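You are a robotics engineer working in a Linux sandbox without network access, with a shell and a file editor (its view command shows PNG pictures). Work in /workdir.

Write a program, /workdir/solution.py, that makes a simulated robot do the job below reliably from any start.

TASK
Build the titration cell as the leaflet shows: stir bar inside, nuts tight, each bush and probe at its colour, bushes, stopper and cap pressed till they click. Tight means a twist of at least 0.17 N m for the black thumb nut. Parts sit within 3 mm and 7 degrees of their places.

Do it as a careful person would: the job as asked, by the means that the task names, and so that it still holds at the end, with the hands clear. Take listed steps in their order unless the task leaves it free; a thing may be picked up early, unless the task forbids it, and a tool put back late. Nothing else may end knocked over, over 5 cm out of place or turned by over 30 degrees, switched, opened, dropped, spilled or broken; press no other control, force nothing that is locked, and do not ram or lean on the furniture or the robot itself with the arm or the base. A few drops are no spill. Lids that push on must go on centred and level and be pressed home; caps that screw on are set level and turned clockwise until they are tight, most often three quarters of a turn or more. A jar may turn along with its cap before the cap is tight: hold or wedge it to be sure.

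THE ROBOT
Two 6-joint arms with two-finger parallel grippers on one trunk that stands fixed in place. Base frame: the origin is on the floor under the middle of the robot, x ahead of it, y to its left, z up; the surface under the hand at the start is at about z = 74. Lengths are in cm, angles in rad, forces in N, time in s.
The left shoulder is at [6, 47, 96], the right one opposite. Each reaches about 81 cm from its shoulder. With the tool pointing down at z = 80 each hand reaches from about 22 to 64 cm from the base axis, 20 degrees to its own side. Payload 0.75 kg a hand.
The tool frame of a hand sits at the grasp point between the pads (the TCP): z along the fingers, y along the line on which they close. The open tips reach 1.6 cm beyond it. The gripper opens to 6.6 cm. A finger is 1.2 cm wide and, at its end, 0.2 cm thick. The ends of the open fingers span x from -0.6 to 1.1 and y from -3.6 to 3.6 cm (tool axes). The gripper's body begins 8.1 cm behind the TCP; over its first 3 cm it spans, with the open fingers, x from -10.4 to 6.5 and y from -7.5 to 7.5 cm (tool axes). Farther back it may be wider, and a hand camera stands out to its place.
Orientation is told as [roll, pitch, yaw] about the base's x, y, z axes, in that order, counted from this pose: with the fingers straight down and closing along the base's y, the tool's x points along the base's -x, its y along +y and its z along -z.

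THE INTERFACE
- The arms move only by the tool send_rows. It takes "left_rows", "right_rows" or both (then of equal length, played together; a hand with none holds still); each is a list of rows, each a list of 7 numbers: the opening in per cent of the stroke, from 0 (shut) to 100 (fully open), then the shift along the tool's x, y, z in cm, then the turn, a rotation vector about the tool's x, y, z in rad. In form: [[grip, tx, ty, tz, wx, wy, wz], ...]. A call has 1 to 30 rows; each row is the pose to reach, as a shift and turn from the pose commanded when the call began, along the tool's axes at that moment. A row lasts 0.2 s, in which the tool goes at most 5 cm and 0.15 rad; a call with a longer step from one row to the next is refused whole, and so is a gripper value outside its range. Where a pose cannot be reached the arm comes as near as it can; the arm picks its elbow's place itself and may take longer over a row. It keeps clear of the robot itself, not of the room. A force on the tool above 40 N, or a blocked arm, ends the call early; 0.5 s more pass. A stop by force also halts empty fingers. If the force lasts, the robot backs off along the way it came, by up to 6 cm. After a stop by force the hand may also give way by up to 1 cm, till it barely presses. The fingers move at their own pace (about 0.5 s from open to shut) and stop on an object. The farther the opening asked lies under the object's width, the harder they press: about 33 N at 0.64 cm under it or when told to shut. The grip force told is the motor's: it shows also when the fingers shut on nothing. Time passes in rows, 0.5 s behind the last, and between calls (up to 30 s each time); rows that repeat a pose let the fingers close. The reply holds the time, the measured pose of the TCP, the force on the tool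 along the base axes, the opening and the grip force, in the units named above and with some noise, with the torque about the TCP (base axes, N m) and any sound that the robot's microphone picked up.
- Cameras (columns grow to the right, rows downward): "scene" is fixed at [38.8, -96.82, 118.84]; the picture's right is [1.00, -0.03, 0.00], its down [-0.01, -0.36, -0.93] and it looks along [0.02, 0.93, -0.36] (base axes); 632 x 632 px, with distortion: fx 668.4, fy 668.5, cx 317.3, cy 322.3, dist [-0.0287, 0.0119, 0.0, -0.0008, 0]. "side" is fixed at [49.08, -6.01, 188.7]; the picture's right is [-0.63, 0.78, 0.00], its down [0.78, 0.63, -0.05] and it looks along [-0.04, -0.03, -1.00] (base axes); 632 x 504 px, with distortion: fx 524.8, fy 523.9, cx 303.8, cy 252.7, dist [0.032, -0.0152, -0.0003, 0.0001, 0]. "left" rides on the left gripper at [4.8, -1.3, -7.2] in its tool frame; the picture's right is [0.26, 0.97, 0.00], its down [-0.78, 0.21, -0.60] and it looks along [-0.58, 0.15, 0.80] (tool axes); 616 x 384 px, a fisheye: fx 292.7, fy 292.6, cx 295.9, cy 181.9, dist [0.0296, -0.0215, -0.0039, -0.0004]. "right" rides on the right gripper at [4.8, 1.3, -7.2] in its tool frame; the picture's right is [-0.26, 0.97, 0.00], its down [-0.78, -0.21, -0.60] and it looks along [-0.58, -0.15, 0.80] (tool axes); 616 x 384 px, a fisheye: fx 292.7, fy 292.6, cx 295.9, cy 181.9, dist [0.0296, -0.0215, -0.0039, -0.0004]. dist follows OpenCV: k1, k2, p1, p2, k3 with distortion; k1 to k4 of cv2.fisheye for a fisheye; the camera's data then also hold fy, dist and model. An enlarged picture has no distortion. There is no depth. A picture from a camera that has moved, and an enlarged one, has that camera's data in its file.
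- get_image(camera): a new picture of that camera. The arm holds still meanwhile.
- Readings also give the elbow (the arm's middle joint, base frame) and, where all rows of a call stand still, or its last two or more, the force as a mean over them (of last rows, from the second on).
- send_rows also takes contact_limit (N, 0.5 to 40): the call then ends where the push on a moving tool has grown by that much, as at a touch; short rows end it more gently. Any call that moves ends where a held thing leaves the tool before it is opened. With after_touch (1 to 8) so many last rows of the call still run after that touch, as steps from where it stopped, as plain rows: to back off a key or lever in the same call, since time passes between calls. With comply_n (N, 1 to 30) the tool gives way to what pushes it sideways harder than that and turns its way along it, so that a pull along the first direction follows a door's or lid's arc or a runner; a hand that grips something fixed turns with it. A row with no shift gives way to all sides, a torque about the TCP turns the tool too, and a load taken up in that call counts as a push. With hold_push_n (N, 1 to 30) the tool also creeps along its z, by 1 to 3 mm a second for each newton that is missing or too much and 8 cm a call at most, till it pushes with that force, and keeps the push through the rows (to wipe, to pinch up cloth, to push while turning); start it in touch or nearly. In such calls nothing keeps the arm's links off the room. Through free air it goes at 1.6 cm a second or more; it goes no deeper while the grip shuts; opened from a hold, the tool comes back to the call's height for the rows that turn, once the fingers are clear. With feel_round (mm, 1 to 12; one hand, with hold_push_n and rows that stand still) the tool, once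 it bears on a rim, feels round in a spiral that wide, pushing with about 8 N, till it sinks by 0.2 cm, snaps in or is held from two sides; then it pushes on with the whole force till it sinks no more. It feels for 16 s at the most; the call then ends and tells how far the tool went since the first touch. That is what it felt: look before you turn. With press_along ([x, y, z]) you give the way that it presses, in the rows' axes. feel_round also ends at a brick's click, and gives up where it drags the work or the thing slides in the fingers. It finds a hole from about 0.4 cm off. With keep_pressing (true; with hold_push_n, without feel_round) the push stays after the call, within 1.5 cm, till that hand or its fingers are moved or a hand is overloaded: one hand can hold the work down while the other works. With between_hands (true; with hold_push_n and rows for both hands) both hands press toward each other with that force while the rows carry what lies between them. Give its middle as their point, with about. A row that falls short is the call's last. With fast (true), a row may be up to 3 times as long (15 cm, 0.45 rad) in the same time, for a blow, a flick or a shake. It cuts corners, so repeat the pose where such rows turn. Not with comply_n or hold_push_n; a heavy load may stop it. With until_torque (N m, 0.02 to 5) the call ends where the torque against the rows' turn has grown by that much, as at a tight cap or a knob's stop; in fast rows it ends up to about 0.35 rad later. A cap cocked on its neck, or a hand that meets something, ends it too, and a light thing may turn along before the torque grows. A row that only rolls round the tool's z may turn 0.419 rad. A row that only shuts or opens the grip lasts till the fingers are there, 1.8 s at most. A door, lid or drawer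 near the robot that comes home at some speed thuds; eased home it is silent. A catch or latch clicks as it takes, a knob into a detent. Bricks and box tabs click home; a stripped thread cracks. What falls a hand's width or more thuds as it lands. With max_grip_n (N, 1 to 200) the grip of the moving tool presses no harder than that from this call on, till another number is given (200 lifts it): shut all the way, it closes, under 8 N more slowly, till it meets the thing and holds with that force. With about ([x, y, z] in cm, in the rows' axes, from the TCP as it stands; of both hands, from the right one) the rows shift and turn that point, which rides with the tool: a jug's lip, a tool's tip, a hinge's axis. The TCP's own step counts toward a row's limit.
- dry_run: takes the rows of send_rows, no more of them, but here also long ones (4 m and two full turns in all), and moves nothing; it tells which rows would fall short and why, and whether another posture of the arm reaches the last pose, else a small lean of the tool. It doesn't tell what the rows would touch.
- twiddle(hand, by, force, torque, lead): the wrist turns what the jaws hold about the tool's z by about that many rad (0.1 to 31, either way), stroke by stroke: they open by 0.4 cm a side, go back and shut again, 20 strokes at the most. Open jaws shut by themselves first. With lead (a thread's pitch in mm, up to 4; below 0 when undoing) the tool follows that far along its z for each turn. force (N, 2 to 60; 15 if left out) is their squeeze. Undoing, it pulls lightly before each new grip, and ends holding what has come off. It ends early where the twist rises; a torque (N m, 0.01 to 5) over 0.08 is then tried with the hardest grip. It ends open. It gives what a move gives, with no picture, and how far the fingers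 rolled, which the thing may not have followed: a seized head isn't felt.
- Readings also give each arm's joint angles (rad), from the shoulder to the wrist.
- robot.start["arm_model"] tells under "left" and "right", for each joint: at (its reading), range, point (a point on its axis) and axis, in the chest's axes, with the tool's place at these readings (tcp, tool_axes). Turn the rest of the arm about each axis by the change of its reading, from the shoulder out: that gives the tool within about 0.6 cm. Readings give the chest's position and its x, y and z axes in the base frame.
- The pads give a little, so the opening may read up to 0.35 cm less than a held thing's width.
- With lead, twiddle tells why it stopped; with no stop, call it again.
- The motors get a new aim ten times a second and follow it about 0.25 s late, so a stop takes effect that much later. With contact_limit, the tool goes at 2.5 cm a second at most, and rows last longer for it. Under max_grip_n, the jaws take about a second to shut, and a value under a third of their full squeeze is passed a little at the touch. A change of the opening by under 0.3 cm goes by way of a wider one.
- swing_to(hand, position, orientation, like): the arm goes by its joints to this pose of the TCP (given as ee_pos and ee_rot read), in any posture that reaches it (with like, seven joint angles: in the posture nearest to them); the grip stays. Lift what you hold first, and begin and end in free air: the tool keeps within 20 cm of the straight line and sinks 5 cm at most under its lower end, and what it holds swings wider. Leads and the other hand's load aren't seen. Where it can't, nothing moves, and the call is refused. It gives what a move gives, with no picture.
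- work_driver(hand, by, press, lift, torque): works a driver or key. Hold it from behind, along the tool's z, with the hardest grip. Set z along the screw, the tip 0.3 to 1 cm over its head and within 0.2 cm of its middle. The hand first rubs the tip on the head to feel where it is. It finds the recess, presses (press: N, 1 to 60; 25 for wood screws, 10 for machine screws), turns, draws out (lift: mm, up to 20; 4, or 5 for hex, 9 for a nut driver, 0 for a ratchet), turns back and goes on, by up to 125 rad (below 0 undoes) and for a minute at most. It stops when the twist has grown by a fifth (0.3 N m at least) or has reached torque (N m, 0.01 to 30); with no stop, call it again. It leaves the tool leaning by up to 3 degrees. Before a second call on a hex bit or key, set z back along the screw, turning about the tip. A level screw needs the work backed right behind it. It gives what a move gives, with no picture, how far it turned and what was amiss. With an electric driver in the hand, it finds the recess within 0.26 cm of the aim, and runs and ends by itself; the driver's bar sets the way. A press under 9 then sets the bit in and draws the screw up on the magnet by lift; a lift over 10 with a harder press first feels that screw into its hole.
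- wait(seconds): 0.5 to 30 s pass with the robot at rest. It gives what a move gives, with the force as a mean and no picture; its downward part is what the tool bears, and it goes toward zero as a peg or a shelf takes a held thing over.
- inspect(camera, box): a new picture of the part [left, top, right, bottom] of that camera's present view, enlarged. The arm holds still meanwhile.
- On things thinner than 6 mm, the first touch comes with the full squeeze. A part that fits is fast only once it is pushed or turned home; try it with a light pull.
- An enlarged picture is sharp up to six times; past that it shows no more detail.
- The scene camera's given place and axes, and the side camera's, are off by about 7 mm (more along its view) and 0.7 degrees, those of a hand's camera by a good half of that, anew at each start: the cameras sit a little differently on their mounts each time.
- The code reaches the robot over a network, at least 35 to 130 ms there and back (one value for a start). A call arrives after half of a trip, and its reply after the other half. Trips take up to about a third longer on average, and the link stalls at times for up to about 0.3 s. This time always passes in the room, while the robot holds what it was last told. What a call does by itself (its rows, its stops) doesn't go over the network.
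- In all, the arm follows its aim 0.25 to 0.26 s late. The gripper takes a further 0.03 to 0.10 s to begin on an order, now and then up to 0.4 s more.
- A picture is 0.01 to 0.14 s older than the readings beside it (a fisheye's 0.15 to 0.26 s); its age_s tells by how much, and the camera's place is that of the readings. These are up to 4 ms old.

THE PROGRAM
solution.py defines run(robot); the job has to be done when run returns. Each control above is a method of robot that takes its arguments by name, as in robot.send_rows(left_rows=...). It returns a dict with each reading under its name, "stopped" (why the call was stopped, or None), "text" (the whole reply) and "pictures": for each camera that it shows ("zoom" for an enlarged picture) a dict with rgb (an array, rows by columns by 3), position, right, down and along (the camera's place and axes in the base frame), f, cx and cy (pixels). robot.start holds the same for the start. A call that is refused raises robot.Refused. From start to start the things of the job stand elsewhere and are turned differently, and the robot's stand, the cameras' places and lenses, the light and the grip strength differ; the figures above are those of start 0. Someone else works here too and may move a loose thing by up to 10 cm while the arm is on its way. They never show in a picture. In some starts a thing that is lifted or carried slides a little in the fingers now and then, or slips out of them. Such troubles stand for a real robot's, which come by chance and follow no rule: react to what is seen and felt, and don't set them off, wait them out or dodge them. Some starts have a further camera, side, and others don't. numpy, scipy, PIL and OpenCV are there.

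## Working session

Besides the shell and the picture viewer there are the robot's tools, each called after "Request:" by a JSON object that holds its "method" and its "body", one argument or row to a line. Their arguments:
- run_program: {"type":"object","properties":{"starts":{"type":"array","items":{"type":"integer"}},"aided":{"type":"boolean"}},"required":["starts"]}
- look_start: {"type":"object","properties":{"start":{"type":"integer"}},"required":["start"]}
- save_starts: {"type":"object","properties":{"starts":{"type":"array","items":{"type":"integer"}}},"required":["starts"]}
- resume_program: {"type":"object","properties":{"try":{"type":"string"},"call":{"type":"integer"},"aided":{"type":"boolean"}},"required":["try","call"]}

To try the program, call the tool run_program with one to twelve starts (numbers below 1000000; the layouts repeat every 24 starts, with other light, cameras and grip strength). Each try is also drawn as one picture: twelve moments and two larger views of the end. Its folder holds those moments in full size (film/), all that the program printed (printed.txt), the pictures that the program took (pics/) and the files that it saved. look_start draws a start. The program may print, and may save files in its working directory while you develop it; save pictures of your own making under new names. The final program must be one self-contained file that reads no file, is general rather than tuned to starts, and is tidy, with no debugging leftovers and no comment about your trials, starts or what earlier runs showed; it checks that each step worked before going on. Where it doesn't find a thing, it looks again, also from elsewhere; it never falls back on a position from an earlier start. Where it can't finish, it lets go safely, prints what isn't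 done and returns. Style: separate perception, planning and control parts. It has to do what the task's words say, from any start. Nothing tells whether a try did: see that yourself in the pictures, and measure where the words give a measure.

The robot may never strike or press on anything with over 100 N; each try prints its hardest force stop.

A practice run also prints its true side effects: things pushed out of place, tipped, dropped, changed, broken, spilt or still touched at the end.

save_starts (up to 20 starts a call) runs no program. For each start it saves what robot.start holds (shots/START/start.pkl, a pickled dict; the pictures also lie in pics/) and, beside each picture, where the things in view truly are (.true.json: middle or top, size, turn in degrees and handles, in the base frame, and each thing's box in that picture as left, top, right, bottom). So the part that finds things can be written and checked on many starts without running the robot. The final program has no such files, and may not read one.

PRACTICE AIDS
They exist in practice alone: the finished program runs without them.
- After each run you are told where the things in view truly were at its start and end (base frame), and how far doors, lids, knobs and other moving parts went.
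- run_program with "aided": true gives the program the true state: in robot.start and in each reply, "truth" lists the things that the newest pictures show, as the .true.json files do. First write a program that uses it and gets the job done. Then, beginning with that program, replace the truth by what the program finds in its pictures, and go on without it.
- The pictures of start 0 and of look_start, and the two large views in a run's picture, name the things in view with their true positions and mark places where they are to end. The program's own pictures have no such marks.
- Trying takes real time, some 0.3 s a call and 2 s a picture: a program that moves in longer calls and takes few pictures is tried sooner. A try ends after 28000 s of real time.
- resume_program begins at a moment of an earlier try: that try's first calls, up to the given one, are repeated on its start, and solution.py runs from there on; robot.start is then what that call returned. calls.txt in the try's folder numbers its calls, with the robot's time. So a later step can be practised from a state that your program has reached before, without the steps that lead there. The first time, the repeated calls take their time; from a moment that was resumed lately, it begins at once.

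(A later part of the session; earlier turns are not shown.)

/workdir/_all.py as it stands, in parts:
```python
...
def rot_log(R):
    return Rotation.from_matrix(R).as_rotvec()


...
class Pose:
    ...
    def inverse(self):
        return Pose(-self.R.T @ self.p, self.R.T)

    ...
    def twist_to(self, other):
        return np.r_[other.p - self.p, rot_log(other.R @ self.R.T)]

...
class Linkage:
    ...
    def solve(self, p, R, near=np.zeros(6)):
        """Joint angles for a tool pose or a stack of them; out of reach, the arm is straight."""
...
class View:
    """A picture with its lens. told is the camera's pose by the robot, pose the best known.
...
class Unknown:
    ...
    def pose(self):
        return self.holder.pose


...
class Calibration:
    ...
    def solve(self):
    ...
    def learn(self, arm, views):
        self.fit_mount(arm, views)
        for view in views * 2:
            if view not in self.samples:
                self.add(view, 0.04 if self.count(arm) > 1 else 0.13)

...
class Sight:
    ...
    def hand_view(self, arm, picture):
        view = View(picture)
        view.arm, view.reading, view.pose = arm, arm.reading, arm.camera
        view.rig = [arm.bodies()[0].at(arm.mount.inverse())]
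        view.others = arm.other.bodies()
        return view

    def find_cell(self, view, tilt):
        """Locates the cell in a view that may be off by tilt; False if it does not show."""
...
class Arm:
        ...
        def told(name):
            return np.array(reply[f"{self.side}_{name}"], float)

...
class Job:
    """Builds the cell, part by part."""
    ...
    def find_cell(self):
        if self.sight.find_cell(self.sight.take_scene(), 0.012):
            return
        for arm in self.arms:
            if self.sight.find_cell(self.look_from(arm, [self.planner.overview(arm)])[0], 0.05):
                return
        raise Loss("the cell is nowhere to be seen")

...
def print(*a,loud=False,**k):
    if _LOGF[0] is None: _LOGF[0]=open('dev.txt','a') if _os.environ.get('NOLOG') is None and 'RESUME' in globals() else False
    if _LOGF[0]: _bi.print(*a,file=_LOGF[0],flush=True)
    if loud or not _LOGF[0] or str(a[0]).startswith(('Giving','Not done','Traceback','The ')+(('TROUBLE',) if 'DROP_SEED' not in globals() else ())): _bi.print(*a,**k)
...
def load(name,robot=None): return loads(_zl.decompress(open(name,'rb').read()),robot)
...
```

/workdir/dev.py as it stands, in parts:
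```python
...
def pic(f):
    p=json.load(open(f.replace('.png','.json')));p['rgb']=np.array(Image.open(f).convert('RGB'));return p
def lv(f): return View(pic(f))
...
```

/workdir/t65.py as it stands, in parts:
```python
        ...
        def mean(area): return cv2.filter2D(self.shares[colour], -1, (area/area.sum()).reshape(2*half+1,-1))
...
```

```bash
cd /workdir; sed -n 140,330p src/d_vision.py; cat hook.py; cat runs/044_start272/pics/007_left.json
```

```text
        contrast = self.contrast.reshape(len(self), *[1] * (colour_steps.ndim - 2), 3)
        either = np.linalg.norm(colour_steps, axis=-1) * 0.5
        return np.where(contrast[..., 0] == EITHER[0], either, (colour_steps * contrast).sum(-1))

    def search(self, reach):
        """Looks for each edge up to reach pixels to either side of where it should be."""
        if not len(self):
            return self
        pitch = 0.5 if reach < 6 else 1.0
        half = int(reach / pitch) + 3
        offsets = np.arange(-half, half + 1) * pitch
        line = self.pixels[:, None] + self.across[:, None] * offsets[:, None]
        sigma = 0.6 if reach < 6 else 1.0
        colours = sum(self.view.sample(line + s * self.along[:, None], sigma)
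                      for s in (-1.2, 0.0, 1.2)) / 3
        span = round(1 / pitch)
        strength = self.steps(colours[:, :-2 * span] - colours[:, 2 * span:])
        offsets = offsets[span:-span]
        inner = strength[:, 1:-1]
        peak = (inner >= strength[:, :-2]) & (inner > strength[:, 2:]) & (inner > FAINTEST_STEP)
        merit = peak * np.sqrt(np.clip(inner, 0, 90)) * np.exp(-(offsets[1:-1] / reach) ** 2)
        rows, best = np.arange(len(self)), merit.argmax(1)
        a, b, c = (strength[rows, best + k] for k in range(3))
        fraction = np.clip(0.5 * (a - c) / np.minimum(a - 2 * b + c, -1e-6), -0.5, 0.5)
        self.offset = offsets[best + 1] + fraction * pitch
        self.found = self.pixels + self.across * self.offset[:, None]
        self.weight = (merit[rows, best] > 0) * np.clip(b / CLEAR_STEP, 0.0, 1.0)
        return self

    def hits(self):
        """Which of the edges the picture shows just where they should be."""
        tolerance = 0.9 + 0.035 * self.view.scale(self.body.middle)
        self.search(tolerance + 1.0)
        return (self.weight > 0) & (np.abs(self.offset) < tolerance)

    def spill(self, colour):
        """The share of the outline, all sides counting alike, beyond which a colour goes on."""
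        across = self.across[self.is_outline]
        if len(across) < 8:
            return 0.3
        margin = 1.0 + 0.08 * self.view.scale(self.body.middle)
        beyond = self.pixels[self.is_outline] + across * margin
        columns, rows = np.clip(beyond.round().astype(int), 0, self.view.size - 1).T
        return np.average(self.view.masks[colour][rows, columns],
                          weights=1 / np.exp(4 * across @ across.T).sum(1))

    def score(self, pixels, sigma):
        """How well the edges match at other pixels (n x trials x 2), for each trial."""
        def step(direction):
            reach = direction[:, None] * 1.3 * sigma
            return self.steps(self.view.sample(pixels - reach, sigma)
                              - self.view.sample(pixels + reach, sigma))

        across, along = step(self.across), np.abs(step(self.along))
        match = (across - along * (across > 0)) / (np.abs(across) + along + 0.3 * CLEAR_STEP)
        return (match * self.view.contains(pixels)).sum(0)


class Unknown:
    """The pose of a view or body, to be estimated under a Gaussian prior along the base axes."""

    def __init__(self, holder, deviations, prior=None):
        self.holder, self.prior = holder, prior or holder.pose
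        self.root = np.diag(1 / np.array(deviations, float))
        self.covariance = np.diag(deviations) ** 2

    @property
    def pose(self):
        return self.holder.pose


def spread(shift, turn):
    return [*np.broadcast_to(shift, 3), *np.broadcast_to(turn, 3)]


def fit(views, bodies, covers, unknowns, reach, ties=()):
    """Moves the unknowns till the bodies' edges lie on those in the pictures.

    covers are the things that may hide them; reach is the first search range in cm.
    A tie (a, b, expected, deviations) holds unknown b near a pose expected in the frame of a.
    """
    count = 6 * len(unknowns)
    for stage in (1.0, 0.5, 0.2, 0.0, 0.0):
        found = []
        for view, body in itertools.product(views, bodies):
            edges = Edges(view, body, covers)
            if len(edges):
                scale = np.median(view.scale(body.pose(edges.local)))
                pixels = float(np.clip(stage * reach * scale, 2.0 + 0.02 * scale, 40.0))
                found.append((edges.search(pixels), pixels, 0.7 + 0.008 * scale))
        for _ in range(3):
            normal, pull = np.zeros((count, count)), np.zeros(count)

            def add(rows, misses):
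                normal[:] += rows.T @ rows
                pull[:] += rows.T @ misses

            for k, unknown in enumerate(unknowns):
                rows = np.zeros((6, count))
                rows[:, 6 * k:6 * k + 6] = unknown.root
                add(rows, unknown.root @ unknown.pose.twist_to(unknown.prior))
            for tie in ties:
                add(*tie_rows(tie, unknowns))
            for edges, pixels, noise in found:
                add(*edge_rows(edges, unknowns, max(0.5 * noise, 0.2 * pixels), noise))
            step = np.linalg.solve(normal, pull)
            for k, unknown in enumerate(unknowns):
                unknown.holder.pose = unknown.pose.nudged(step[6 * k:6 * k + 6])
    covariance = np.linalg.inv(normal)
    for k, unknown in enumerate(unknowns):
        unknown.covariance = covariance[6 * k:6 * k + 6, 6 * k:6 * k + 6]


def edge_rows(edges, unknowns, softness, noise):
    points = edges.body.pose(edges.local)
    pixels, slopes = edges.view.slopes(points)
    miss = ((edges.found - pixels) * edges.across).sum(1)
    gradient = np.einsum("ni,nij->nj", edges.across, slopes)
    rows = np.zeros((len(edges), 6 * len(unknowns)))
    for k, unknown in enumerate(unknowns):
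        sign = (unknown.holder is edges.body) - (unknown.holder is edges.view)
        if sign:
            rows[:, 6 * k:6 * k + 6] = sign * np.c_[gradient,
                                                    np.cross(points - unknown.pose.p, gradient)]
    root = np.sqrt(edges.weight / (1 + (miss / softness) ** 2)) / max(noise, 2 * softness)
    return rows * root[:, None], miss * root


def tie_rows(tie, unknowns):
    a, b, expected, deviations = tie
    root = np.diag(1 / np.array(deviations, float))
    rows = np.zeros((6, 6 * len(unknowns)))
    i, j = 6 * unknowns.index(a), 6 * unknowns.index(b)
    rows[:, i:i + 6], rows[:, j:j + 6] = -root @ lever(b.pose.p - a.pose.p), root
    return rows, root @ b.pose.twist_to(a.pose @ expected)


def support(views, bodies, covers, least=12):
    """The share of the expected edges that the pictures show; 0 if too few are in view."""
    hits = np.concatenate([Edges(view, body, covers).hits()
                           for view, body in itertools.product(views, bodies)])
    return float(hits.mean()) if len(hits) >= least else 0.0


def in_sight(view, bodies, covers, least=40):
    """Whether a view should show enough of some bodies' edges to be located by them."""
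    return sum(len(Edges(view, body, covers)) for body in bodies) >= least


def best_move(views, bodies, covers, twists, about, grain):
    """Of many small moves of the bodies, the one after which their edges match best.

    The twists turn about a point and lie about grain cm apart at the bodies.
    Returns that twist and the mean score of the edges.
    """
    turns = Rotation.from_rotvec(twists[:, 3:]).as_matrix()
    total, count = np.zeros(len(twists)), 0
    for view, body in itertools.product(views, bodies):
        edges = Edges(view, body, covers, 120)
        if len(edges):
            sigma = float(np.clip(round(grain * view.scale(body.middle) / 1.5), 1, 6))
            moved = np.einsum("tij,nj->nti", turns, body.pose(edges.local) - about)
            total += edges.score(view.project(moved + about + twists[:, :3]), sigma)
            count += len(edges)
    merit = total * (1 - 0.1 * (twists ** 2).sum(1) / ((twists ** 2).sum(1).max() + 1e-9))
    best = int(np.argmax(merit))
    return twists[best], total[best] / max(count, 40)


def sweep(views, body, covers, ways, size, about):
    """Moves a body along three twists, its far end by up to size, to where its edges match best."""
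    reach = np.linalg.norm(body.pose(body.shape.hull.corners) - about, axis=1).max()
    twists = grid(*[span(size, size / 5)] * 3) @ ways * spread(1.0, 1 / max(reach, 2.5))
    twist, _ = best_move(views, [body], covers, twists, about, size / 5)
    body.pose = body.pose.turned(rot_exp(twist[3:]), about).shifted(twist[:3])


def aim_camera(view, bodies, covers, angle):
    """Turns a view's pose, by up to an angle, to where the bodies' edges match best."""
    distance = np.linalg.norm(bodies[0].middle - view.pose.p)
    for size in (angle, angle / 4):
        turns = grid(*[span(size, size / 8)] * 2, span(size, size / 4)) @ view.pose.R.T
        twist, _ = best_move([view], bodies, covers, np.c_[0 * turns, turns], view.pose.p,
                             distance * size / 8)
        view.pose = view.pose.nudged(-twist)
# ---- development hook ----
import pickle as _pk, io as _io, time as _time, traceback as _tb, base64 as _b64, zlib as _zl, os as _os
np.set_printoptions(precision=2,suppress=True,linewidth=200)
import builtins as _bi
_LOGF=[None]
def print(*a,loud=False,**k):
    if _LOGF[0] is None: _LOGF[0]=open('dev.txt','a') if _os.environ.get('NOLOG') is None and 'RESUME' in globals() else False
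    if _LOGF[0]: _bi.print(*a,file=_LOGF[0],flush=True)
    if loud or not _LOGF[0] or str(a[0]).startswith(('Giving','Not done','Traceback','The ')+(('TROUBLE',) if 'DROP_SEED' not in globals() else ())): _bi.print(*a,**k)
class Proxy:
    def __init__(s,robot,n=0):
        s.robot,s.n,s.start,s.Refused,s.log,s.truth,s.job=robot,n,robot.start,robot.Refused,[],{},None
        s.keep(robot.start)
    def keep(s,r):
        t=r.get('truth') or []
        if isinstance(t,dict): t=t.get('things',t)
        if t: s.last_truth=t
    def __getattr__(s,name):
        f=getattr(s.robot,name)
        def call(**kw):
            t0=_time.time()
            try: r=f(**kw)
            except s.Refused as e:
                print('REFUSED',name,str(e)[:200]);s.log.append(dict(n=s.n,name=name,refused=str(e)));raise
            s.n+=1;s.keep(r)
            fr=_tb.extract_stack()[-6:-1]
            s.log.append(dict(n=s.n,name=name,kw=kw,r={k:v for k,v in r.items() if k!='pictures'},dt=_time.time()-t0,where=[x.name for x in fr],
                 before={a.side:(a.aim,a.reading,a.offsets,a.bias.p,a.bias.R) for a in s.job.arms} if s.job else None))
            if r.get('stopped'): print('  STOP',s.n,name,str(r['stopped'])[:90])
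            if r.get('heard'): print('  HEARD',s.n,r['heard'],name,[x.name for x in fr][-4:])
            if 'short' in r['text']: print('  TEXT',s.n,[l[:200] for l in r['text'].split('\n') if 'short' in l])
            return r
        return call
def _named():
    d={}
    for k,v in globals().items():
        if isinstance(v,(type,Kind,Shape)) and getattr(v,'__module__',None) in (Pose.__module__,): d[k]=v
        if k in('BUSHES','PROBES'): d.update({f'{k}.{c}':x for c,x in v.items()})
    d.update({k+'.shape':v.shape for k,v in list(d.items()) if isinstance(v,Kind)})
    d['BENCH']=BENCH
    d.update({f'F.{w/10}':finger_shape(round(w/10,1)) for w in range(0,68)})
    return d
def dumps(obj):
    ids={id(v):k for k,v in _named().items()}
    class P(_pk.Pickler):
        def persistent_id(s,o):
            if isinstance(o,Proxy): return 'ROBOT'
            if isinstance(o,dict) and 'pictures' in o and not KEEP_RGB[0]: return 'NONE'
            return ids.get(id(o))
    b=_io.BytesIO();P(b,4).dump(obj);return b.getvalue()
def loads(b,robot=None):
    d=_named();d['ROBOT']=robot;d['NONE']=None
    class U(_pk.Unpickler):
        def persistent_load(s,k): return d[k]
    return U(_io.BytesIO(b)).load()
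def _view_state(v):
    d={k:x for k,x in v.__dict__.items() if k not in('masks','blurs')};d['blurs']={}
    if not KEEP_RGB[0]: d['rgb']=None
    return d
def _view_copy(v):
    c=View.__new__(View);c.__dict__.update(v.__dict__);return c
View.__copy__=_view_copy
KEEP_RGB=[True];View.__getstate__=_view_state
def save(name,obj,rgb=True):
    KEEP_RGB[0]=rgb;open(name,'wb').write(_zl.compress(dumps(obj),1));KEEP_RGB[0]=True
def load(name,robot=None): return loads(_zl.decompress(open(name,'rb').read()),robot)
def snap(job,tag=''):
    save(f'state_{job.robot.n:04d}.bin',job,rgb=False);print(f'[{job.robot.n}] t={_time.time()-T0:.0f} cpu={_time.process_time():.0f}',tag)
T0=_time.time()
def run(robot):
    if RESUME:
        px=Proxy(robot,RESUME[1]);job=load(globals().get('STATE') or f'/workdir/runs/{RESUME[0]}/state_{RESUME[1]:04d}.bin',px)
    else:
        px=Proxy(robot);job=Job(px)
    px.job=job
    job.robot=px
    if not hasattr(job,'link'): job.link=Link(px)
    job.link.robot=px;job.link.arms=job.arms
    for o in (job.sight,*job.arms): o.link=job.link
    try: main(job)
    except Exception: print(_tb.format_exc()[-1500:],loud=True)
    finally: _pk.dump(px.log,open('log.pkl','wb'));print('end',px.n,'t=%.0f'%(_time.time()-T0),_time.strftime('%H:%M:%S',_time.gmtime(T0)),loud=True)
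VERBOSE=set(); SHOTS=[0]
def debug(tag,*a):
    if tag in('spot','gauge','check'):
        name,share,views,bodies,covers=a;SHOTS[0]+=1;ims=[]
        print(f'  {tag}#{SHOTS[0]}',name,np.round(share,2))
        if PICS:
            for v in views:
                im=np.ascontiguousarray(v.rgb).copy()
                for b in bodies:
                    e=Edges(v,b,covers)
                    for p,w in zip(e.pixels,e.hits() if len(e) else []): cv2.circle(im,(int(round(p[0]*16)),int(round(p[1]*16))),12,(0,255,0) if w else (255,0,255),-1,cv2.LINE_AA,4)
                ims.append(np.pad(im[::-1,::-1],((0,616-im.shape[0]),(0,0),(0,0))))
            cv2.imwrite(f'dbg_{SHOTS[0]:03d}.jpg',np.hstack(ims)[:,:,::-1],[1,92])
    elif tag=='say': print(*a)
    elif tag=='gauging':
        if SAVE_GAUGE: save(f'gauge_{SHOTS[0]+1:03d}.bin',(a[0].link.robot.n,*a),rgb=False)
    elif tag=='snap': snap(*a)
    elif tag=='st': st(*a)
    elif tag=='twist':
        job,arm,nut,idle,first=a;t=[x for x in getattr(job.robot,'last_truth',[]) if 'nut' in x['name'] and abs(x['centre'][1]-nut.home.p[1])<2 and x['centre'][2]>80]
        if first: GLOBAL['tw']=[]
        else:
            GLOBAL['tw'].append('%d@%s'%(100*(arm.torque[2]-GLOBAL['idle']),int(t[0]['yaw']) if t else ''))
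            if _tb.extract_stack()[-2].line.endswith('False)'): print('  tw',' '.join(GLOBAL['tw']),t[0]['centre'][2] if t else '')
        GLOBAL['idle']=idle
    elif tag=='explored': a[0].views=a[1];save('explore.bin',a[0]);a[0].views=None
    elif tag=='finding':
        print('  finding',a[1].name,a[3][:2]);a[0].views=a[2];a[0].sought=a[1],a[3];save(f'find_{a[0].robot.n:04d}.bin',a[0]);a[0].views=None
    elif tag=='matches':
        GLOBAL.setdefault('matches',[]).append(a);del GLOBAL['matches'][:-40]
        m=[(round(m.likelihood,2),*m.body.middle.round(1).tolist()) for m in sorted(a[1],key=lambda m:-m.likelihood) if m.likelihood>0.35]
        if m and not GLOBAL.get('quiet'): print('    match',a[0].name,*['%.2f@%.1f,%.1f,%.1f'%x for x in m[:3]])
    elif tag=='enter' and tag in VERBOSE: st(*a,'  enter')
    elif tag in VERBOSE: print('  ',tag,*[np.array2string(np.array(x)*(1e3 if tag=='settle' and k==2 else 1),precision=3 if k<2 else 0,suppress_small=True) for k,x in enumerate(a)])
PICS=True;SAVE_GAUGE=True
GLOBAL={}
def st(job,arm,tag=''): print(tag,'h %.2f'%arm.height,(arm.tool@arm.hold).twist_to(arm.load.home_for(arm.tool@arm.hold))[[0,1,3,4,5]]*[1,1,57,57,57],'F',np.array(job.robot.log[-1]['r'][arm.side+'_ft_force']),'T',arm.torque,'w',arm.width)
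def upgrade(job):
    job.views=None;job.sight.calibration=None
    for a,b in zip(job.arms,job.arms[::-1]):
        a.other=b
        for k,v in dict(trim=np.zeros((2,6)),load=None,hold=None).items(): a.__dict__.setdefault(k,v)
    for p in job.world.parts: p.__dict__.setdefault('last_seen',None)
    return {p.name:p for p in job.world.parts}
{"position": [30.61, 15.43, 103.74], "right": [0.6207, 0.7742, -0.1237], "down": [0.4064, -0.1827, 0.8953], "along": [0.6705, -0.606, -0.428], "f": 292.7, "cx": 295.9, "cy": 181.9, "fy": 292.6, "dist": [0.0296, -0.0215, -0.0039, -0.0004], "model": "fisheye", "age_s": 0.191}
```

Request:
{"method": "save_starts", "body": {
  "starts": [272]
}}

```text
shots/272: start.pkl, pics/000_scene.true.json, pics/000_right.true.json, pics/000_left.true.json, pics/000_side.true.json
```

```bash
cd /workdir; cat src/c_linkage.py; sed -n 1,240p src/f_planning.py; ls shots | head -60
```

```text
# ======================================================================================
# Kinematics of an arm
# ======================================================================================

UPPER_ARM = np.array([5.955, 0.0, 30.0])
LOWER_ARM, HAND_LENGTH, LONGEST_REACH = 30.0, 19.975, 59.9
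JOINT_LOW = np.array([-3.05, -1.815, 0.035, -3.05, -1.83, -3.05])
JOINT_HIGH = np.array([3.05, 1.222, 3.107, 3.05, 2.2, 3.05])
ELBOW_STRAIGHT = np.arctan2(UPPER_ARM[0], UPPER_ARM[2])
HAND_DOWN = np.diag([-1.0, 1.0, -1.0])


def leaning(lean, heading=0.0):
    """Tool axes with the fingers leaning toward a heading and the camera behind them."""
    return rot_z(heading) @ rot_y(-lean) @ HAND_DOWN


class Linkage:
    """Waist, shoulder, elbow, forearm roll, wrist pitch and wrist roll."""

    TURNS = (rot_z, rot_y, rot_y, rot_z, rot_y, rot_z)
    AXES = (2, 1, 1, 2, 1, 2)
    LINKS = (ORIGIN, ORIGIN, UPPER_ARM, UP * LOWER_ARM, ORIGIN, ORIGIN)
    MASSES = ((1, UPPER_ARM / 2, 0.8), (2, UP * LOWER_ARM / 2, 0.6), (5, (-0.5, 0.0, 6.5), 0.9))

    def __init__(self, shoulder):
        self.shoulder = shoulder

    def frames(self, q):
        frames = [Pose(self.shoulder)]
        for angle, link, turn in zip(q, self.LINKS, self.TURNS):
            frames.append(Pose(frames[-1](link), frames[-1].R @ turn(angle)))
        return frames[1:]

    def tool(self, q):
        return self.frames(q)[-1] @ Pose(UP * HAND_LENGTH)

    def jacobian(self, q, point):
        """How a point on the tool shifts and how the tool turns, for each joint."""
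        frames = self.frames(q)
        axes = np.array([frame.R[:, k] for frame, k in zip(frames, self.AXES)])
        return np.vstack([np.cross(axes, point - [frame.p for frame in frames]).T, axes.T])

    def weight_torques(self, q):
        """The torque of the arm's own weight about each joint, in N m."""
        frames = self.frames(q)
        return sum(-0.0981 * mass * self.jacobian(q, frames[link](at))[2] * (np.arange(6) <= link)
                   for link, at, mass in self.MASSES)

    def solve(self, p, R, near=np.zeros(6)):
        """Joint angles for a tool pose or a stack of them; out of reach, the arm is straight."""
        wrist = p - R[..., 2] * HAND_LENGTH - self.shoulder
        upper = np.linalg.norm(UPPER_ARM)
        bend = np.arccos(np.clip(((wrist ** 2).sum(-1) - upper ** 2 - LOWER_ARM ** 2)
                                 / (2 * upper * LOWER_ARM), -1, 1))
        waist = np.arctan2(wrist[..., 1], wrist[..., 0])
        dip = (np.arctan2(np.hypot(wrist[..., 0], wrist[..., 1]), wrist[..., 2])
               - np.arctan2(LOWER_ARM * np.sin(bend), upper + LOWER_ARM * np.cos(bend)))
        M = (rot_z(waist) @ rot_y(dip + bend)).swapaxes(-1, -2) @ R
        roll, spin = np.arctan2(M[..., 1, 2], M[..., 0, 2]), np.arctan2(M[..., 2, 1], -M[..., 2, 0])
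        pitch = np.arccos(np.clip(M[..., 2, 2], -1, 1))
        arm = [waist, dip - ELBOW_STRAIGHT, bend + ELBOW_STRAIGHT]
        plain = np.stack([*arm, roll, pitch, spin], -1)
        flipped = np.stack([*arm, wrap(roll + np.pi), -pitch, wrap(spin + np.pi)], -1)
        nearer = np.abs(plain - near).sum(-1) <= np.abs(flipped - near).sum(-1)
        return np.where(nearer[..., None], plain, flipped)

    def within_reach(self, tool):
        """The tool pose, drawn toward the shoulder as far as it takes to reach it."""
        wrist = tool.p - tool.axis * HAND_LENGTH - self.shoulder
        return tool.shifted(-unit(wrist) * max(0.0, np.linalg.norm(wrist) - LONGEST_REACH))

    def approach(self, start, goal, point, tolerance, ease):
        """Joint angles near start that bring the tool near goal, by weighted least squares.

        tolerance is the error allowed in the place of a point (tool axes) and in the tool's
        turn, along the base axes; ease is how far each joint may move for as much.
        """
        q, tolerance, ease = start, np.asarray(tolerance), np.broadcast_to(ease, 6)
        for _ in range(4):
            at = self.tool(q) @ Pose(point)
            rows = np.vstack([self.jacobian(q, at.p) / tolerance[:, None], np.diag(1 / ease)])
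            misses = np.r_[at.twist_to(goal @ Pose(point)) / tolerance, (start - q) / ease]
            q = q + np.linalg.lstsq(rows, misses, rcond=None)[0]
            q = np.clip(q, JOINT_LOW, JOINT_HIGH)
        return q

    def straight_way(self, a, b):
        """Postures between two, with the tool on a straight line and the wrist never flipping."""
        start, end = self.tool(a), self.tool(b)
        count = int(np.linalg.norm(end.p - start.p) / 2.0 + np.abs(b - a).max() / 0.2) + 1
        return [self.approach(a + share * (b - a), start.toward(end, share), ORIGIN,
                              spread(0.02, 0.05), 0.1)
                for share in np.arange(1, count + 1) / count]

    def bodies(self, q, width, side):
        """The fingers, the palm and the forearm."""
        tool = self.tool(q)
        return [Body(f"{side} fingers", finger_shape(round(width, 1)), tool),
                Body(f"{side} palm", PALM, tool),
                Body(f"{side} forearm", FOREARM, self.frames(q)[2])]
# ======================================================================================
# Planning: where to look from, how to hold a part and which way to carry it
# ======================================================================================

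# Heights over the table at which the hand may travel, each with the gap that it must keep there.
TRAVEL_LEVELS = [*((level, 2.5) for level in (4, 7, 10, 13, 15.5, 18, 20.5, 24)), (28, 1.0)]
HOVER = 3.5                 # how far over a part on the table the hand waits
PICK_PLAY, NARROW_PLAY, RELEASE_PLAY = 1.8, 1.1, 0.8    # how far the fingers open beyond a part
LEG_COST, ASKEW_COST = 2.7, 6.5
STROKE_STEP = 0.12          # rad between the tool poses that turn a nut
SPINS = rot_z(np.arange(24) * np.pi / 12)


def gap_between(moving, fixed, most):
    return min(most, *(a.gap_to(b, most) for a in moving for b in fixed))


def clearance(moving, fixed, most):
    """The least gap between two lists of bodies, or of the first above the table."""
    return min(gap_between(moving, fixed, most), *(body.bottom - TABLE for body in moving))


def excess(value, limit):
    return np.maximum(value - limit, 0.0)


def pinch(lean, heading, at, floor):
    """The tool pose with the pads over a point and the fingertips just at a floor."""
    R = leaning(lean, heading)
    lowest = (at_height(FINGER_TIP, FINGERTIP[2]) @ R[2]).min()
    return Pose([*(at - R @ PAD)[:2], floor - lowest], R)


@lru_cache(maxsize=None)
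def grasps(kind):
    """Tool poses in a part's frame; spinning them about its axis gives all the ways to hold it."""
    leans, (low, high) = np.radians([0, 10, 20, 28, 35, 42, 48, 54, 62, 70]), kind.band
    floors = [] if kind is BAR else np.arange(low, max(high - 1.2, low + 0.1), 0.7)
    found = [pinch(lean, 0.0, ORIGIN, floor) for lean in leans for floor in floors]
    if "lying" in kind.rests:
        rest = kind.rests["lying"]
        found += [rest.inverse() @ pinch(lean, heading, rest(kind.mark + UP * along), 0.15)
                  for along in ((0.0, -0.8, 0.8) if kind is BAR else (0.0,))
                  for lean in leans[:7] for heading in (0.0, np.pi)]
    if "overturned" in kind.rests:
        floor = kind.length - high + 0.3
        found += [kind.rests["overturned"].inverse() @ pinch(lean, 0.0, ORIGIN, floor)
                  for lean in leans[2:8]]
    return found


def strain(q):
    """How ill postures suit fine work: near a limit, stretched, or with the wrist in line."""
    bend = q[..., 2] - ELBOW_STRAIGHT
    cost = ((excess(0.9, bend) / 0.25) ** 2 + 3.0 * excess(0.35, np.abs(q[..., 4]))
            + 0.2 * q[..., 3] ** 2 + 0.1 * q[..., 5] ** 2)
    feasible = (bend > 0.3) & ((q > JOINT_LOW + 0.12) & (q < JOINT_HIGH - 0.12)).all(-1)
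    return np.where(feasible, cost, np.inf)


class Place:
    """A pose of a part, with the cost of each way to hold it there: by arm, grasp and spin.

    The part comes or goes straight up by rise. Costs grow as ways are checked for room.
    """

    def __init__(self, planner, part, pose, rise, is_last=False, extra=0.0):
        self.planner, self.part, self.pose, self.rise = planner, part, pose, rise
        self.is_last, self.plays = is_last, {}
        ways = grasps(part.kind)
        self.R = pose.R @ SPINS @ np.array([way.R for way in ways])[:, None]
        self.p = pose(np.einsum("sij,gj->gsi", SPINS, [way.p for way in ways]))
        self.cost = np.full((len(planner.arms), *self.p.shape[:2]), np.inf)
        level = (np.abs(self.R[..., 2, 1]) < 0.1) & (self.R[..., 2, 2] < -0.25)
        p, R = self.p[level], self.R[level]
        hand = planner.hand_cost(p, R) + extra
        for cost, arm in zip(self.cost, planner.arms):
            low = arm.linkage.solve(p, R)
            high = arm.linkage.solve(p + UP * rise, R, low)
            flips = np.where(low[:, 4] * high[:, 4] > 0, (low[:, 3] - high[:, 3]) ** 2, np.inf)
            cost[level] = hand + flips + (strain(low) + strain(high)) / 2

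    def tool(self, way):
        return Pose(self.p[way[1:]], self.R[way[1:]])

    def crowding(self, way, play):
        """What the things nearby cost a way, with the fingers wider than the part by a play."""
        arm, part = self.planner.arms[way[0]], self.part
        fixed, gaps = self.planner.obstacles(arm, part, idle=True), []
        for height in (0.0, *np.linspace(0.35, self.rise, 7)):
            tool = self.tool(way).raised(height)
            fingers, *rest = arm.linkage.bodies(arm.linkage.solve(tool.p, tool.R),
                                                part.kind.width + play, arm.side)
            near = clearance([fingers], fixed, 0.5)
            far = clearance(rest, [*fixed, part.at(self.pose)], 2.5)
            if near < 0.05 or far < 0.6:
                return np.inf
            gaps.append((near, far))
        near, far = np.min(gaps[1:], 0)
        risk = 4.0 * (0.5 - near)
        if not self.is_last:
            risk += 6.0 * (0.5 - near) + 60.0 * excess(0.3, near)
        return risk + 0.6 * (2.5 - far) - 0.2

    def check(self, way):
        """Chooses the fingers' play for a way and adds its crowding; True if done before."""
        if way in self.plays:
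            return True
        play = RELEASE_PLAY if self.is_last else PICK_PLAY
        cost = self.crowding(way, play)
        if cost > 1.0 and not self.is_last:
            cost, play = min((cost, play), (self.crowding(way, NARROW_PLAY) + 1.0, NARROW_PLAY))
        self.cost[way] += cost
        self.plays[way] = play
        return False


class Leg:
    """The cheapest way to carry a part from one place to another in one hold."""

    def __init__(self, start, end):
        self.start, self.end = start, end
        sides = start.part.kind.sides or len(SPINS)
        a, b = (place.cost.reshape(*place.cost.shape[:2], sides, -1) for place in (start, end))
        total = a.min(2) + b.min(2)
        arm, grasp, turn = map(int, np.unravel_index(total.argmin(), total.shape))
        self.ways = [(arm, grasp, int(side[arm, grasp, :, turn].argmin()) * total.shape[2] + turn)
                     for side in (a, b)]
        self.cost, self.arm = total[arm, grasp, turn] + LEG_COST, start.planner.arms[arm]

    def check(self):
        return self.start.check(self.ways[0]) and self.end.check(self.ways[1])

    @property
    def pick(self):
        return self.start.tool(self.ways[0])

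    @property
    def opening(self):
        return self.start.part.kind.width + self.start.plays[self.ways[0]]

    @property
    def hold(self):
        """The part's pose in the tool's frame."""
        return self.pick.inverse() @ self.start.pose

    @property
    def goal(self):
        """The part's pose at the end."""
        return self.end.tool(self.ways[1]) @ self.hold


def ranked(routes):
    """The legs of the open ones among some routes, each a list of places, the cheapest first."""
    heap = [(0.0, k) for k in range(len(routes))]
    while heap:
        known, k = heapq.heappop(heap)
        legs = [Leg(a, b) for a, b in zip(routes[k], routes[k][1:])]
        cost = sum(leg.cost for leg in legs)
        if cost < np.inf:
            if cost <= known + 1e-9 and all(leg.check() for leg in legs):
                yield legs
            else:
                heapq.heappush(heap, (cost, k))


def cheapest(routes):
    return next(ranked(routes), [])


class Planner:
    """Chooses postures and ways for the arms from what is known of the world."""

    def __init__(self, arms, world):
        self.arms, self.world = arms, world

    def viewing(self, arm, target, distance, slant, lean, swerve=0.0):
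        """Joint angles from which the camera sees a target, slanting from straight down."""
        heading = bearing(target - arm.linkage.shoulder) + swerve
        R = leaning(lean, heading)
        eye = target - distance * leaning(slant, heading)[:, 2]
        tool = arm.linkage.within_reach(Pose(eye - R @ arm.mount.p, R))
        return arm.linkage.solve(tool.p, tool.R)

    def watching(self, arm):
        """The posture in which an idle arm looks on."""
        return self.viewing(arm, self.world.cell.pose.p + UP * 12.0, 35.0, 1.15, 0.95)

    def aside(self, arm):
        """A posture on the arm's own side, out of the other one's way."""
        target = np.array([36.0, 0.8 * arm.linkage.shoulder[1], TABLE])
        return self.viewing(arm, target, 38.0, 0.35, 0.1)

    def overview(self, arm):
        """A posture from which the middle of the table shows."""
        return self.viewing(arm, np.array([50.0, 0.0, TABLE]), 48.0, 0.7, 0.6)

    def tour(self, arm):
        """Postures from which to see the cell from all round, and the arm's half of the table."""
        cell, side = self.world.cell.pose.p, np.sign(arm.linkage.shoulder[1])
        near = [(34, 0.8, 0.5, 0.0), (27, 0.55, 0.25, 0.55), (27, 0.95, 0.7, 0.55),
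                (24, 0.95, 0.7, 0.0), (27, 0.95, 0.7, -0.55), (27, 0.55, 0.25, -0.55)]
        far = [(6, 27), (-12, 31), (-12, 12)]
        return ([self.viewing(arm, cell + UP * 6.0, distance, slant, lean, swerve * side)
                 for distance, slant, lean, swerve in near]
                + [self.viewing(arm, cell + [x, y * side, 0], 33.0, 0.35, 0.1) for x, y in far])

    def round_trip(self, arm, place):
        """Postures from which to see what lies around a place on the table."""
        return [self.viewing(arm, place, distance, slant, slant - 0.3, swerve)
                for distance, slant, swerve in ((30, 0.3, 0.0), (29, 0.6, 0.6), (29, 0.6, -0.6))]

    def haunts(self, part):
        """The places on the table round which to look for a part, the likeliest first."""
        places = list(self.world.cell.pose.p + at_height(
            [[-12, 22], [3, 22], [-15, -3], [-12, -27], [5, -27]], 0.0))
        if part.last_seen is None:
            return places
        places.sort(key=lambda place: flat_distance(place, part.last_seen))
        return [np.array([*part.last_seen[:2], TABLE]), *places]

    def in_order(self, parts):
        """The parts of a step, with the seats farthest from the rack's arm first."""
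        shoulder = self.arms[1].linkage.shoulder
        return sorted(parts, key=lambda part: -flat_distance(part.home.p, shoulder))

    def obstacles(self, arm, load=None, idle=False):
        """What an arm must keep clear of; with idle, the other arm is taken to be looking on."""
        other = arm.other
        bodies = (other.linkage.bodies(self.watching(other), STROKE, other.side) if idle
                  else other.bodies())
        return [body for body in (*self.world.bodies, *bodies, BENCH) if body is not load]

    def hand_cost(self, p, R):
        """What tool poses cost for their lean, for lying low and for nearing the leaflet."""
        corners = p[:, None] + np.einsum("nij,cj->nci", R, PALM.hull.corners)
        height = corners[..., 2] - TABLE
        limit = np.maximum(self.world.cell.pose.p[0] + LEAFLET, p[:, :1] + 1.0)
        behind = (corners[..., 0] - 0.3 * height - limit).max(1)
        cost = (1.5 * (np.arccos(np.minimum(-R[:, 2, 2], 1.0)) - 0.5) ** 2
0
1
10
100
1001
11
12
13
14
15
16
17
18
19
2
20
21
22
23
24
25
272
3
4
48
5
5002
6
7
77
77777
8
9
```

```bash
cd /workdir; cat > t97.py <<'E'
# replay of the calibration of a clean run: python3 t97.py RUN [rounds]
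import sys,glob,pickle,json,numpy as np
from dev import *
import _all
S=pickle.load(open('shots/272/start.pkl','rb'))
class R:
    Refused=RuntimeError
def job_of(run):
    d=f'runs/{run}/pics/'
    fs=[f for f in sorted(glob.glob(d+'*.png'),key=lambda f:int(f.split('/')[-1].split('_')[0])) if '/000_' not in f]
    r=R();r.start=dict(S);job=Job(r)
    for a in job.arms: job.sight.lenses[a]=lv(d+f'000_{a.side}.png')
    return job,fs
def hand(job,f):
    arm=job.arms['right' in f.split('/')[-1]];p=pic(f);v=View(p)
    t=v.told@arm.told_mount.inverse()
    arm.reading=arm.linkage.solve(t.p,t.R)
    return job.sight.hand_view(arm,p)
if __name__=='__main__':
    job,fs=job_of(sys.argv[1]);cal=job.sight.calibration
    k=0
    for rnd in range(int(sys.argv[2]) if len(sys.argv)>2 else 1):
        job.sight.find_cell(lv(fs[k]),0.012);k+=1
        print('cell',job.world.cell.pose.p,np.degrees(rot_log(job.world.cell.pose.R)))
        for arm in job.arms:
            if arm.side not in fs[k]: break
            own=[hand(job,f) for f in fs[k:k+9]];k+=9
            cal.learn(arm,own)
            print(arm.side,[int(v in cal.samples) for v in own],'mount',arm.told_mount.twist_to(arm.mount),'offs',np.degrees(arm.offsets),job.world.cell.pose.p,np.degrees(rot_log(job.world.cell.pose.R)))
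E
export OMP_NUM_THREADS=1; python3 t97.py 044_start272 3
```

```text
cell 0.58 [45.73 -3.63 74.  ]
cell [45.73 -3.63 74.  ] [-0.   -0.    0.27]
left [0, 0, 0, 0, 0, 0, 0, 0, 0] mount [-0.04  0.17 -0.09  0.    0.    0.  ] offs [0. 0. 0. 0. 0. 0.] [45.73 -3.63 74.  ] [-0.   -0.    0.27]
cell 0.6 [45.7  -3.78 74.  ]
cell [45.7  -3.78 74.  ] [ 0.   -0.    0.29]
left [0, 0, 0, 0, 0, 0, 0, 0, 0] mount [-0.04  0.16 -0.09  0.    0.    0.  ] offs [0. 0. 0. 0. 0. 0.] [45.7  -3.78 74.  ] [ 0.   -0.    0.29]
cell 0.77 [47.01 -9.33 74.  ]
cell [47.01 -9.33 74.  ] [ 0.   -0.   -0.32]
left [1, 1, 1, 1, 1, 1, 0, 1, 1] mount [-0.04  0.08 -0.07 -0.   -0.   -0.  ] offs [-0.01  0.29 -0.02  1.96  0.16  0.31] [48.37 -9.62 74.  ] [ 0.   -0.    0.23]
right [1, 1, 1, 1, 1, 1, 1, 0, 1] mount [-0.35 -0.53  0.93 -0.   -0.   -0.  ] offs [-0.77 -0.14 -0.1   2.99 -0.63 -0.82] [48.21 -9.72 74.  ] [ 0.   -0.    0.07]
```

```bash
cd /workdir; python3 - <<'E'
import pickle,json,glob
print(json.load(open('shots/272/pics/000_scene.true.json')) if 0 else '')
t=json.load(open('shots/272/pics/000_scene.true.json'))
print(type(t), (t if isinstance(t,list) else list(t.items()))[:2])
for f in ('cells.pkl','cells0.pkl'):
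    c=pickle.load(open(f,'rb'));print(type(c),len(c),list(c.items())[:3] if isinstance(c,dict) else c[:3])
import collections
d=collections.defaultdict(list)
for f in glob.glob('runs/*/pics/000_scene.png')+glob.glob('shots/*/pics/000_scene.png'):
    n=f.split('/')[1].split('start')[-1];d[int(n)].append(f)
print(len(d),sorted(d))
E
sed -n 1,100p src/b_things.py
```

```text
<class 'dict'> [('time_s', 0.0), ('things', [{'name': 'long stir bar', 'centre': [28.8, -7.3, 74.5], 'size': [3.4, 0.9, 0.9], 'yaw': -46.0, 'tilt': 0, 'foot_top_z': [74.0, 74.9], 'box': [366, 380, 381, 392]}, {'name': 'cell lid', 'centre': [51.6, 24.5, 75.5], 'size': [18.2, 10.8, 3.0], 'yaw': -100.0, 'tilt': 0, 'foot_top_z': [74.0, 77.0], 'box': [127, 442, 218, 523]}, {'name': 'blue electrode', 'centre': [53.0, -34.4, 79.8], 'size': [1.5, 1.5, 10.4], 'yaw': -66.0, 'tilt': 0, 'foot_top_z': [74.6, 85.0], 'box': [265, 257, 274, 279]}, {'name': 'yellow temperature probe', 'centre': [47.4, -34.1, 79.4], 'size': [1.4, 1.4, 9.6], 'yaw': -66.0, 'tilt': 0, 'foot_top_z': [74.6, 84.2], 'box': [293, 264, 301, 282]}, {'name': 'red dosing tip', 'centre': [49.5, -38.7, 79.6], 'size': [1.4, 1.4, 9.2], 'yaw': -66.0, 'tilt': 0, 'foot_top_z': [75.0, 84.2], 'box': [288, 255, 295, 273]}, {'name': 'green gas frit', 'centre': [50.9, -29.8, 79.4], 'size': [1.4, 1.4, 9.6], 'yaw': -66.0, 'tilt': 0, 'foot_top_z': [74.6, 84.2], 'box': [270, 270, 278, 289]}, {'name': 'orange drying tube', 'centre': [55.0, -38.9, 81.3], 'size': [1.6, 1.6, 7.4], 'yaw': -66.0, 'tilt': 0, 'foot_top_z': [77.6, 85.0], 'box': [260, 247, 269, 270]}, {'name': 'black thumb nut', 'centre': [33.1, 23.5, 74.7], 'size': [2.5, 2.5, 1.5], 'yaw': 126.0, 'tilt': 0, 'foot_top_z': [74.0, 75.5], 'box': [303, 483, 322, 501]}, {'name': 'black thumb nut', 'centre': [31.4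, 14.8, 74.7], 'size': [2.5, 2.5, 1.5], 'yaw': 106.0, 'tilt': 0, 'foot_top_z': [74.0, 75.5], 'box': [327, 448, 344, 465]}, {'name': 'blue port bush', 'centre': [47.0, 11.2, 75.1], 'size': [2.0, 1.9, 2.2], 'yaw': -61.0, 'tilt': 0, 'foot_top_z': [74.0, 76.2], 'box': [230, 419, 243, 438]}, {'name': 'yellow port bush', 'centre': [30.1, 9.7, 75.1], 'size': [2.0, 1.9, 2.2], 'yaw': 31.0, 'tilt': 0, 'foot_top_z': [74.0, 76.2], 'box': [344, 427, 357, 446]}, {'name': 'red port bush', 'centre': [33.7, -17.5, 75.1], 'size': [2.0, 1.9, 2.2], 'yaw': -6.0, 'tilt': 0, 'foot_top_z': [74.0, 76.2], 'box': [348, 344, 359, 359]}, {'name': 'green port bush', 'centre': [39.5, -34.1, 75.1], 'size': [2.0, 1.9, 2.2], 'yaw': 8.0, 'tilt': 0, 'foot_top_z': [74.0, 76.2], 'box': [331, 304, 341, 317]}, {'name': 'orange port bush', 'centre': [34.9, -9.7, 75.1], 'size': [2.0, 1.9, 2.2], 'yaw': 155.0, 'tilt': 0, 'foot_top_z': [74.0, 76.2], 'box': [334, 363, 345, 379]}, {'name': 'orange drying tube cap', 'centre': [34.7, -33.0, 74.6], 'size': [2.2, 2.2, 1.3], 'yaw': -1.0, 'tilt': 0, 'foot_top_z': [74.0, 75.3], 'box': [354, 312, 365, 321]}, {'name': 'purple stopper', 'centre': [40.5, -24.5, 75.5], 'size': [1.6, 1.6, 3.0], 'yaw': -60.0, 'tilt': 0, 'foot_top_z': [74.0, 77.0], 'box': [319, 321, 327, 338]}])]
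<class 'dict'> 24 [(0, array([49.10316017,  0.61604472, 74.45804585])), (1, array([70.50379183,  5.62303499, 73.26023235])), (2, array([52.3672432 , -5.13071518, 74.05026095]))]
<class 'dict'> 16 [(0, array([48.70879207,  0.54469689, 74.00000062])), (2, array([52.52825529, -4.8991874 , 74.00000049])), (4, array([51.96370274, -5.78750675, 74.00000162]))]
90 [0, 1, 2, 3, 4, 5, 6, 7, 8, 9, 10, 11, 12, 13, 14, 15, 16, 17, 18, 19, 20, 21, 22, 23, 24, 25, 26, 27, 28, 29, 30, 31, 32, 33, 34, 35, 36, 37, 38, 39, 40, 41, 42, 43, 44, 45, 46, 47, 48, 77, 100, 240, 241, 242, 243, 244, 245, 246, 247, 248, 249, 250, 251, 252, 253, 254, 255, 256, 257, 258, 259, 260, 261, 262, 263, 264, 265, 266, 267, 268, 269, 270, 271, 272, 273, 274, 275, 1001, 5002, 77777]
# ======================================================================================
# The things of the job, and the gripper
# ======================================================================================

TABLE = 74.0

LIGHT = np.full(3, 1 / 3)
DARK = -LIGHT
EITHER = np.full(3, 9.0)
SLATE = np.array([-0.7, -1.3, 2.0])
HUE = {"red": np.array([1.0, -0.5, -0.5]), "green": np.array([-0.8, 1.0, -0.2]),
       "blue": np.array([-0.8, -0.2, 1.0]), "yellow": np.array([0.5, 0.5, -1.0]),
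       "orange": np.array([1.0, 0.0, -1.0]), "purple": np.array([1.0, -2.0, 1.0])}

# The cell and its lid: x runs to the rear, y to the left; the origin lies under the middle.
STUDS = np.array([[1.4, 7.8], [1.4, -7.8]])
PORTS = {colour: 3.3 * rot_z(k * 2 * np.pi / 5)[:2, 0]
         for k, colour in enumerate(["blue", "orange", "green", "red", "yellow"])}
PLATE_TOP, VESSEL_FLOOR, POST_TOP, STUD_TOP = 3.4, 3.85, 10.0, 12.15
VESSEL_RADIUS = 4.63
LID_TOP, BOSS_TOP = 1.0, 3.0
SPIGOT, BUSH_TOP, STEM = 1.0, 2.2, 1.4
RACK_TOP, RACK_SPAN = 6.8, 12.0
LEAFLET = 12.0              # how far behind the cell's middle the leaflet may begin
THREAD_PITCH = 0.1


def rod(radius, z0, z1, chamfer=0.0):
    return [(radius, z0), (radius, z1 - chamfer)] + [(radius - chamfer, z1)] * (chamfer > 0)


def cell_shape():
    shape = Shape(0.4)
    shape.prism(rectangle(6.52, 9.53), PLATE_TOP - 0.4, PLATE_TOP, SLATE, rims=(ORIGIN, None))
    shape.prism(rectangle(6.15, 9.12), 0.0, PLATE_TOP - 0.4, ORIGIN, rims=(DARK, None))
    shape.lathe([(5.6, PLATE_TOP), (5.6, PLATE_TOP + 1.02)], DARK, solid=False)
    shape.solids.append(slab(circle(5.6, 32), PLATE_TOP, VESSEL_FLOOR))
    shape.rim(5.0, POST_TOP + 0.03, (0, 1), (1, 0), LIGHT, LIGHT)
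    shape.paint(VESSEL_RADIUS, POST_TOP + 0.03, DARK)
    inner, outer = circle(VESSEL_RADIUS, 16), circle(5.1, 16)
    shape.glass = [slab(np.vstack([inner[[k - 1, k]], outer[[k - 1, k]]]), PLATE_TOP, POST_TOP)
                   for k in range(16)]
    shape.spacing = 0.25
    for at in STUDS:
        shape.lathe([(0.635, PLATE_TOP), (0.635, POST_TOP)], EITHER, at, top=LIGHT)
        shape.lathe(rod(0.29, POST_TOP, STUD_TOP + 0.05, 0.1), EITHER, at, ends=(False, True))
    return shape.finished()


def lid_shape():
    shape = Shape(0.3)
    rim = outline(np.vstack([circle(5.4, 72), *(circle(1.3, 24, at) for at in STUDS)]))
    shape.prism(rim, 0.0, LID_TOP, LIGHT, top=LIGHT)
    shape.spacing = 0.2
    for colour, at in PORTS.items():
        shape.paint(1.32, LID_TOP, HUE[colour], at)
        shape.paint(1.02, LID_TOP, -HUE[colour], at)
    shape.lathe([(0.9, LID_TOP), (0.9, BOSS_TOP)], EITHER, top=LIGHT, ends=(False, True))
    return shape.finished()


def stack(*sections):
    """A turned part; each section is a profile with its contrast."""
    shape = Shape(0.15)
    for k, (profile, look) in enumerate(sections):
        below = sections[k - 1][0][-1][0] if k else 0.0
        above = sections[k + 1][0][0][0] if k + 1 < len(sections) else 0.0
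        shape.lathe(profile, look, top=LIGHT, ends=(below < profile[0][0], above < profile[-1][0]))
    return shape.finished()


def laid(shape):
    """How a turned part lies on its side: on the face of its hull under its middle."""
    corners = shape.hull.corners
    side = np.c_[np.hypot(corners[:, 0], corners[:, 1]), corners[:, 2]]
    planes = ConvexHull(np.vstack([side, side * [-1, 1]])).equations
    planes = planes[planes[:, 0] > 0.9]
    pieces = shape.solids + shape.glass
    weight = np.average([piece.middle[2] for piece in pieces],
                        weights=[ConvexHull(piece.corners).volume for piece in pieces])
    out, along, offset = planes[np.argmax(planes[:, 1] * weight + planes[:, 2])]
    return Pose([0, 0, -offset], rot_y(np.pi / 2 + np.arctan2(along, out)))


@dataclass(eq=False)
class Kind:
    """A sort of part. Its origin is the middle of the end that goes in first; z is its axis."""
    shape: Shape
    colour: str
    band: tuple                 # the stretch of its axis within which the fingertips hold it
    width: float                # its width there
    entry: float = 0.0          # its way from the first touch to its seat
    sides: int = 0              # how many turns about its axis look alike; 0 for a round part
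    clicks: bool = False
    thread: float = 0.0         # the last stretch of that way, which has to be screwed down
    stands: bool = True         # whether it can stand on the table
    rests: dict = field(default_factory=dict)

    def __post_init__(self):
        self.length = self.shape.hull.corners[:, 2].max()
```

```bash
cd /workdir; cat > t98.py <<'E'
# find_cell on all scene pictures: python3 t98.py PART OUT
import sys,glob,pickle,collections,time
from t97 import *
_all.debug=lambda *a:G.__setitem__('a',a)
G={}
d={}
for f in sorted(glob.glob('shots/*/pics/000_scene.png')+glob.glob('runs/*/pics/000_scene.png')):
    n=int(f.split('/')[1].split('start')[-1])
    if f.startswith('runs') and not os.path.exists(f.replace('000_scene','001_scene')): continue
    d[n]=f.replace('000_scene','001_scene') if f.startswith('runs') and n not in d else d.get(n,f)
F=[(n,d[n]) for n in sorted(d)]+[(272,'runs/044_start272/pics/038_scene.png'),(272,'runs/044_start272/pics/073_scene.png'),(272,'shots/272/pics/000_scene.png')]
if __name__=='__main__':
    out=[]
    for n,f in F[int(sys.argv[1])::2]:
        job,_=job_of('044_start272');t=time.process_time()
        job.sight.find_cell(lv(f),0.012)
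        out.append((n,f,G['a'][2],G['a'][3],time.process_time()-t))
    pickle.dump(out,open(sys.argv[2],'wb'))
E
cat > t98b.py <<'E'
import pickle,numpy as np,sys,collections
o=sorted(pickle.load(open(sys.argv[1]+'0.pkl','rb'))+pickle.load(open(sys.argv[1]+'1.pkl','rb')),key=lambda r:(r[0]%24,r[0]))
L=collections.defaultdict(list)
for r in o: L[r[0]%24].append(r)
E=[]
for k,rs in L.items():
    m=np.median([r[3][:2] for r in rs],0);T=np.array([round((m[0]-3)/5)*5+3,round(m[1]/5)*5])
    E+=[np.linalg.norm(r[3][:2]-T) for r in rs]
    print(k,T,' '.join('%d:%.2f/%.1f'%(r[0],r[2],np.linalg.norm(r[3][:2]-T)) for r in rs))
print(len(E),np.percentile(E,[50,90,97,100]),'cpu',np.mean([r[4] for r in o]))
E
export OMP_NUM_THREADS=1; (python3 t98.py 0 fa0.pkl & python3 t98.py 1 fa1.pkl; wait); python3 t98b.py fa
```

```text
Traceback (most recent call last):
  File "/workdir/t98.py", line 4, in <module>
    _all.debug=lambda *a:G.__setitem__('a',a)
    ^^^^
NameError: name '_all' is not defined. Did you mean: 'all'?
Traceback (most recent call last):
  File "/workdir/t98.py", line 4, in <module>
    _all.debug=lambda *a:G.__setitem__('a',a)
    ^^^^
NameError: name '_all' is not defined. Did you mean: 'all'?
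Traceback (most recent call last):
  File "/workdir/t98b.py", line 2, in <module>
    o=sorted(pickle.load(open(sys.argv[1]+'0.pkl','rb'))+pickle.load(open(sys.argv[1]+'1.pkl','rb')),key=lambda r:(r[0]%24,r[0]))
                         ~~~~^^^^^^^^^^^^^^^^^^^^^^^^^^
FileNotFoundError: [Errno 2] No such file or directory: 'fa0.pkl'
```

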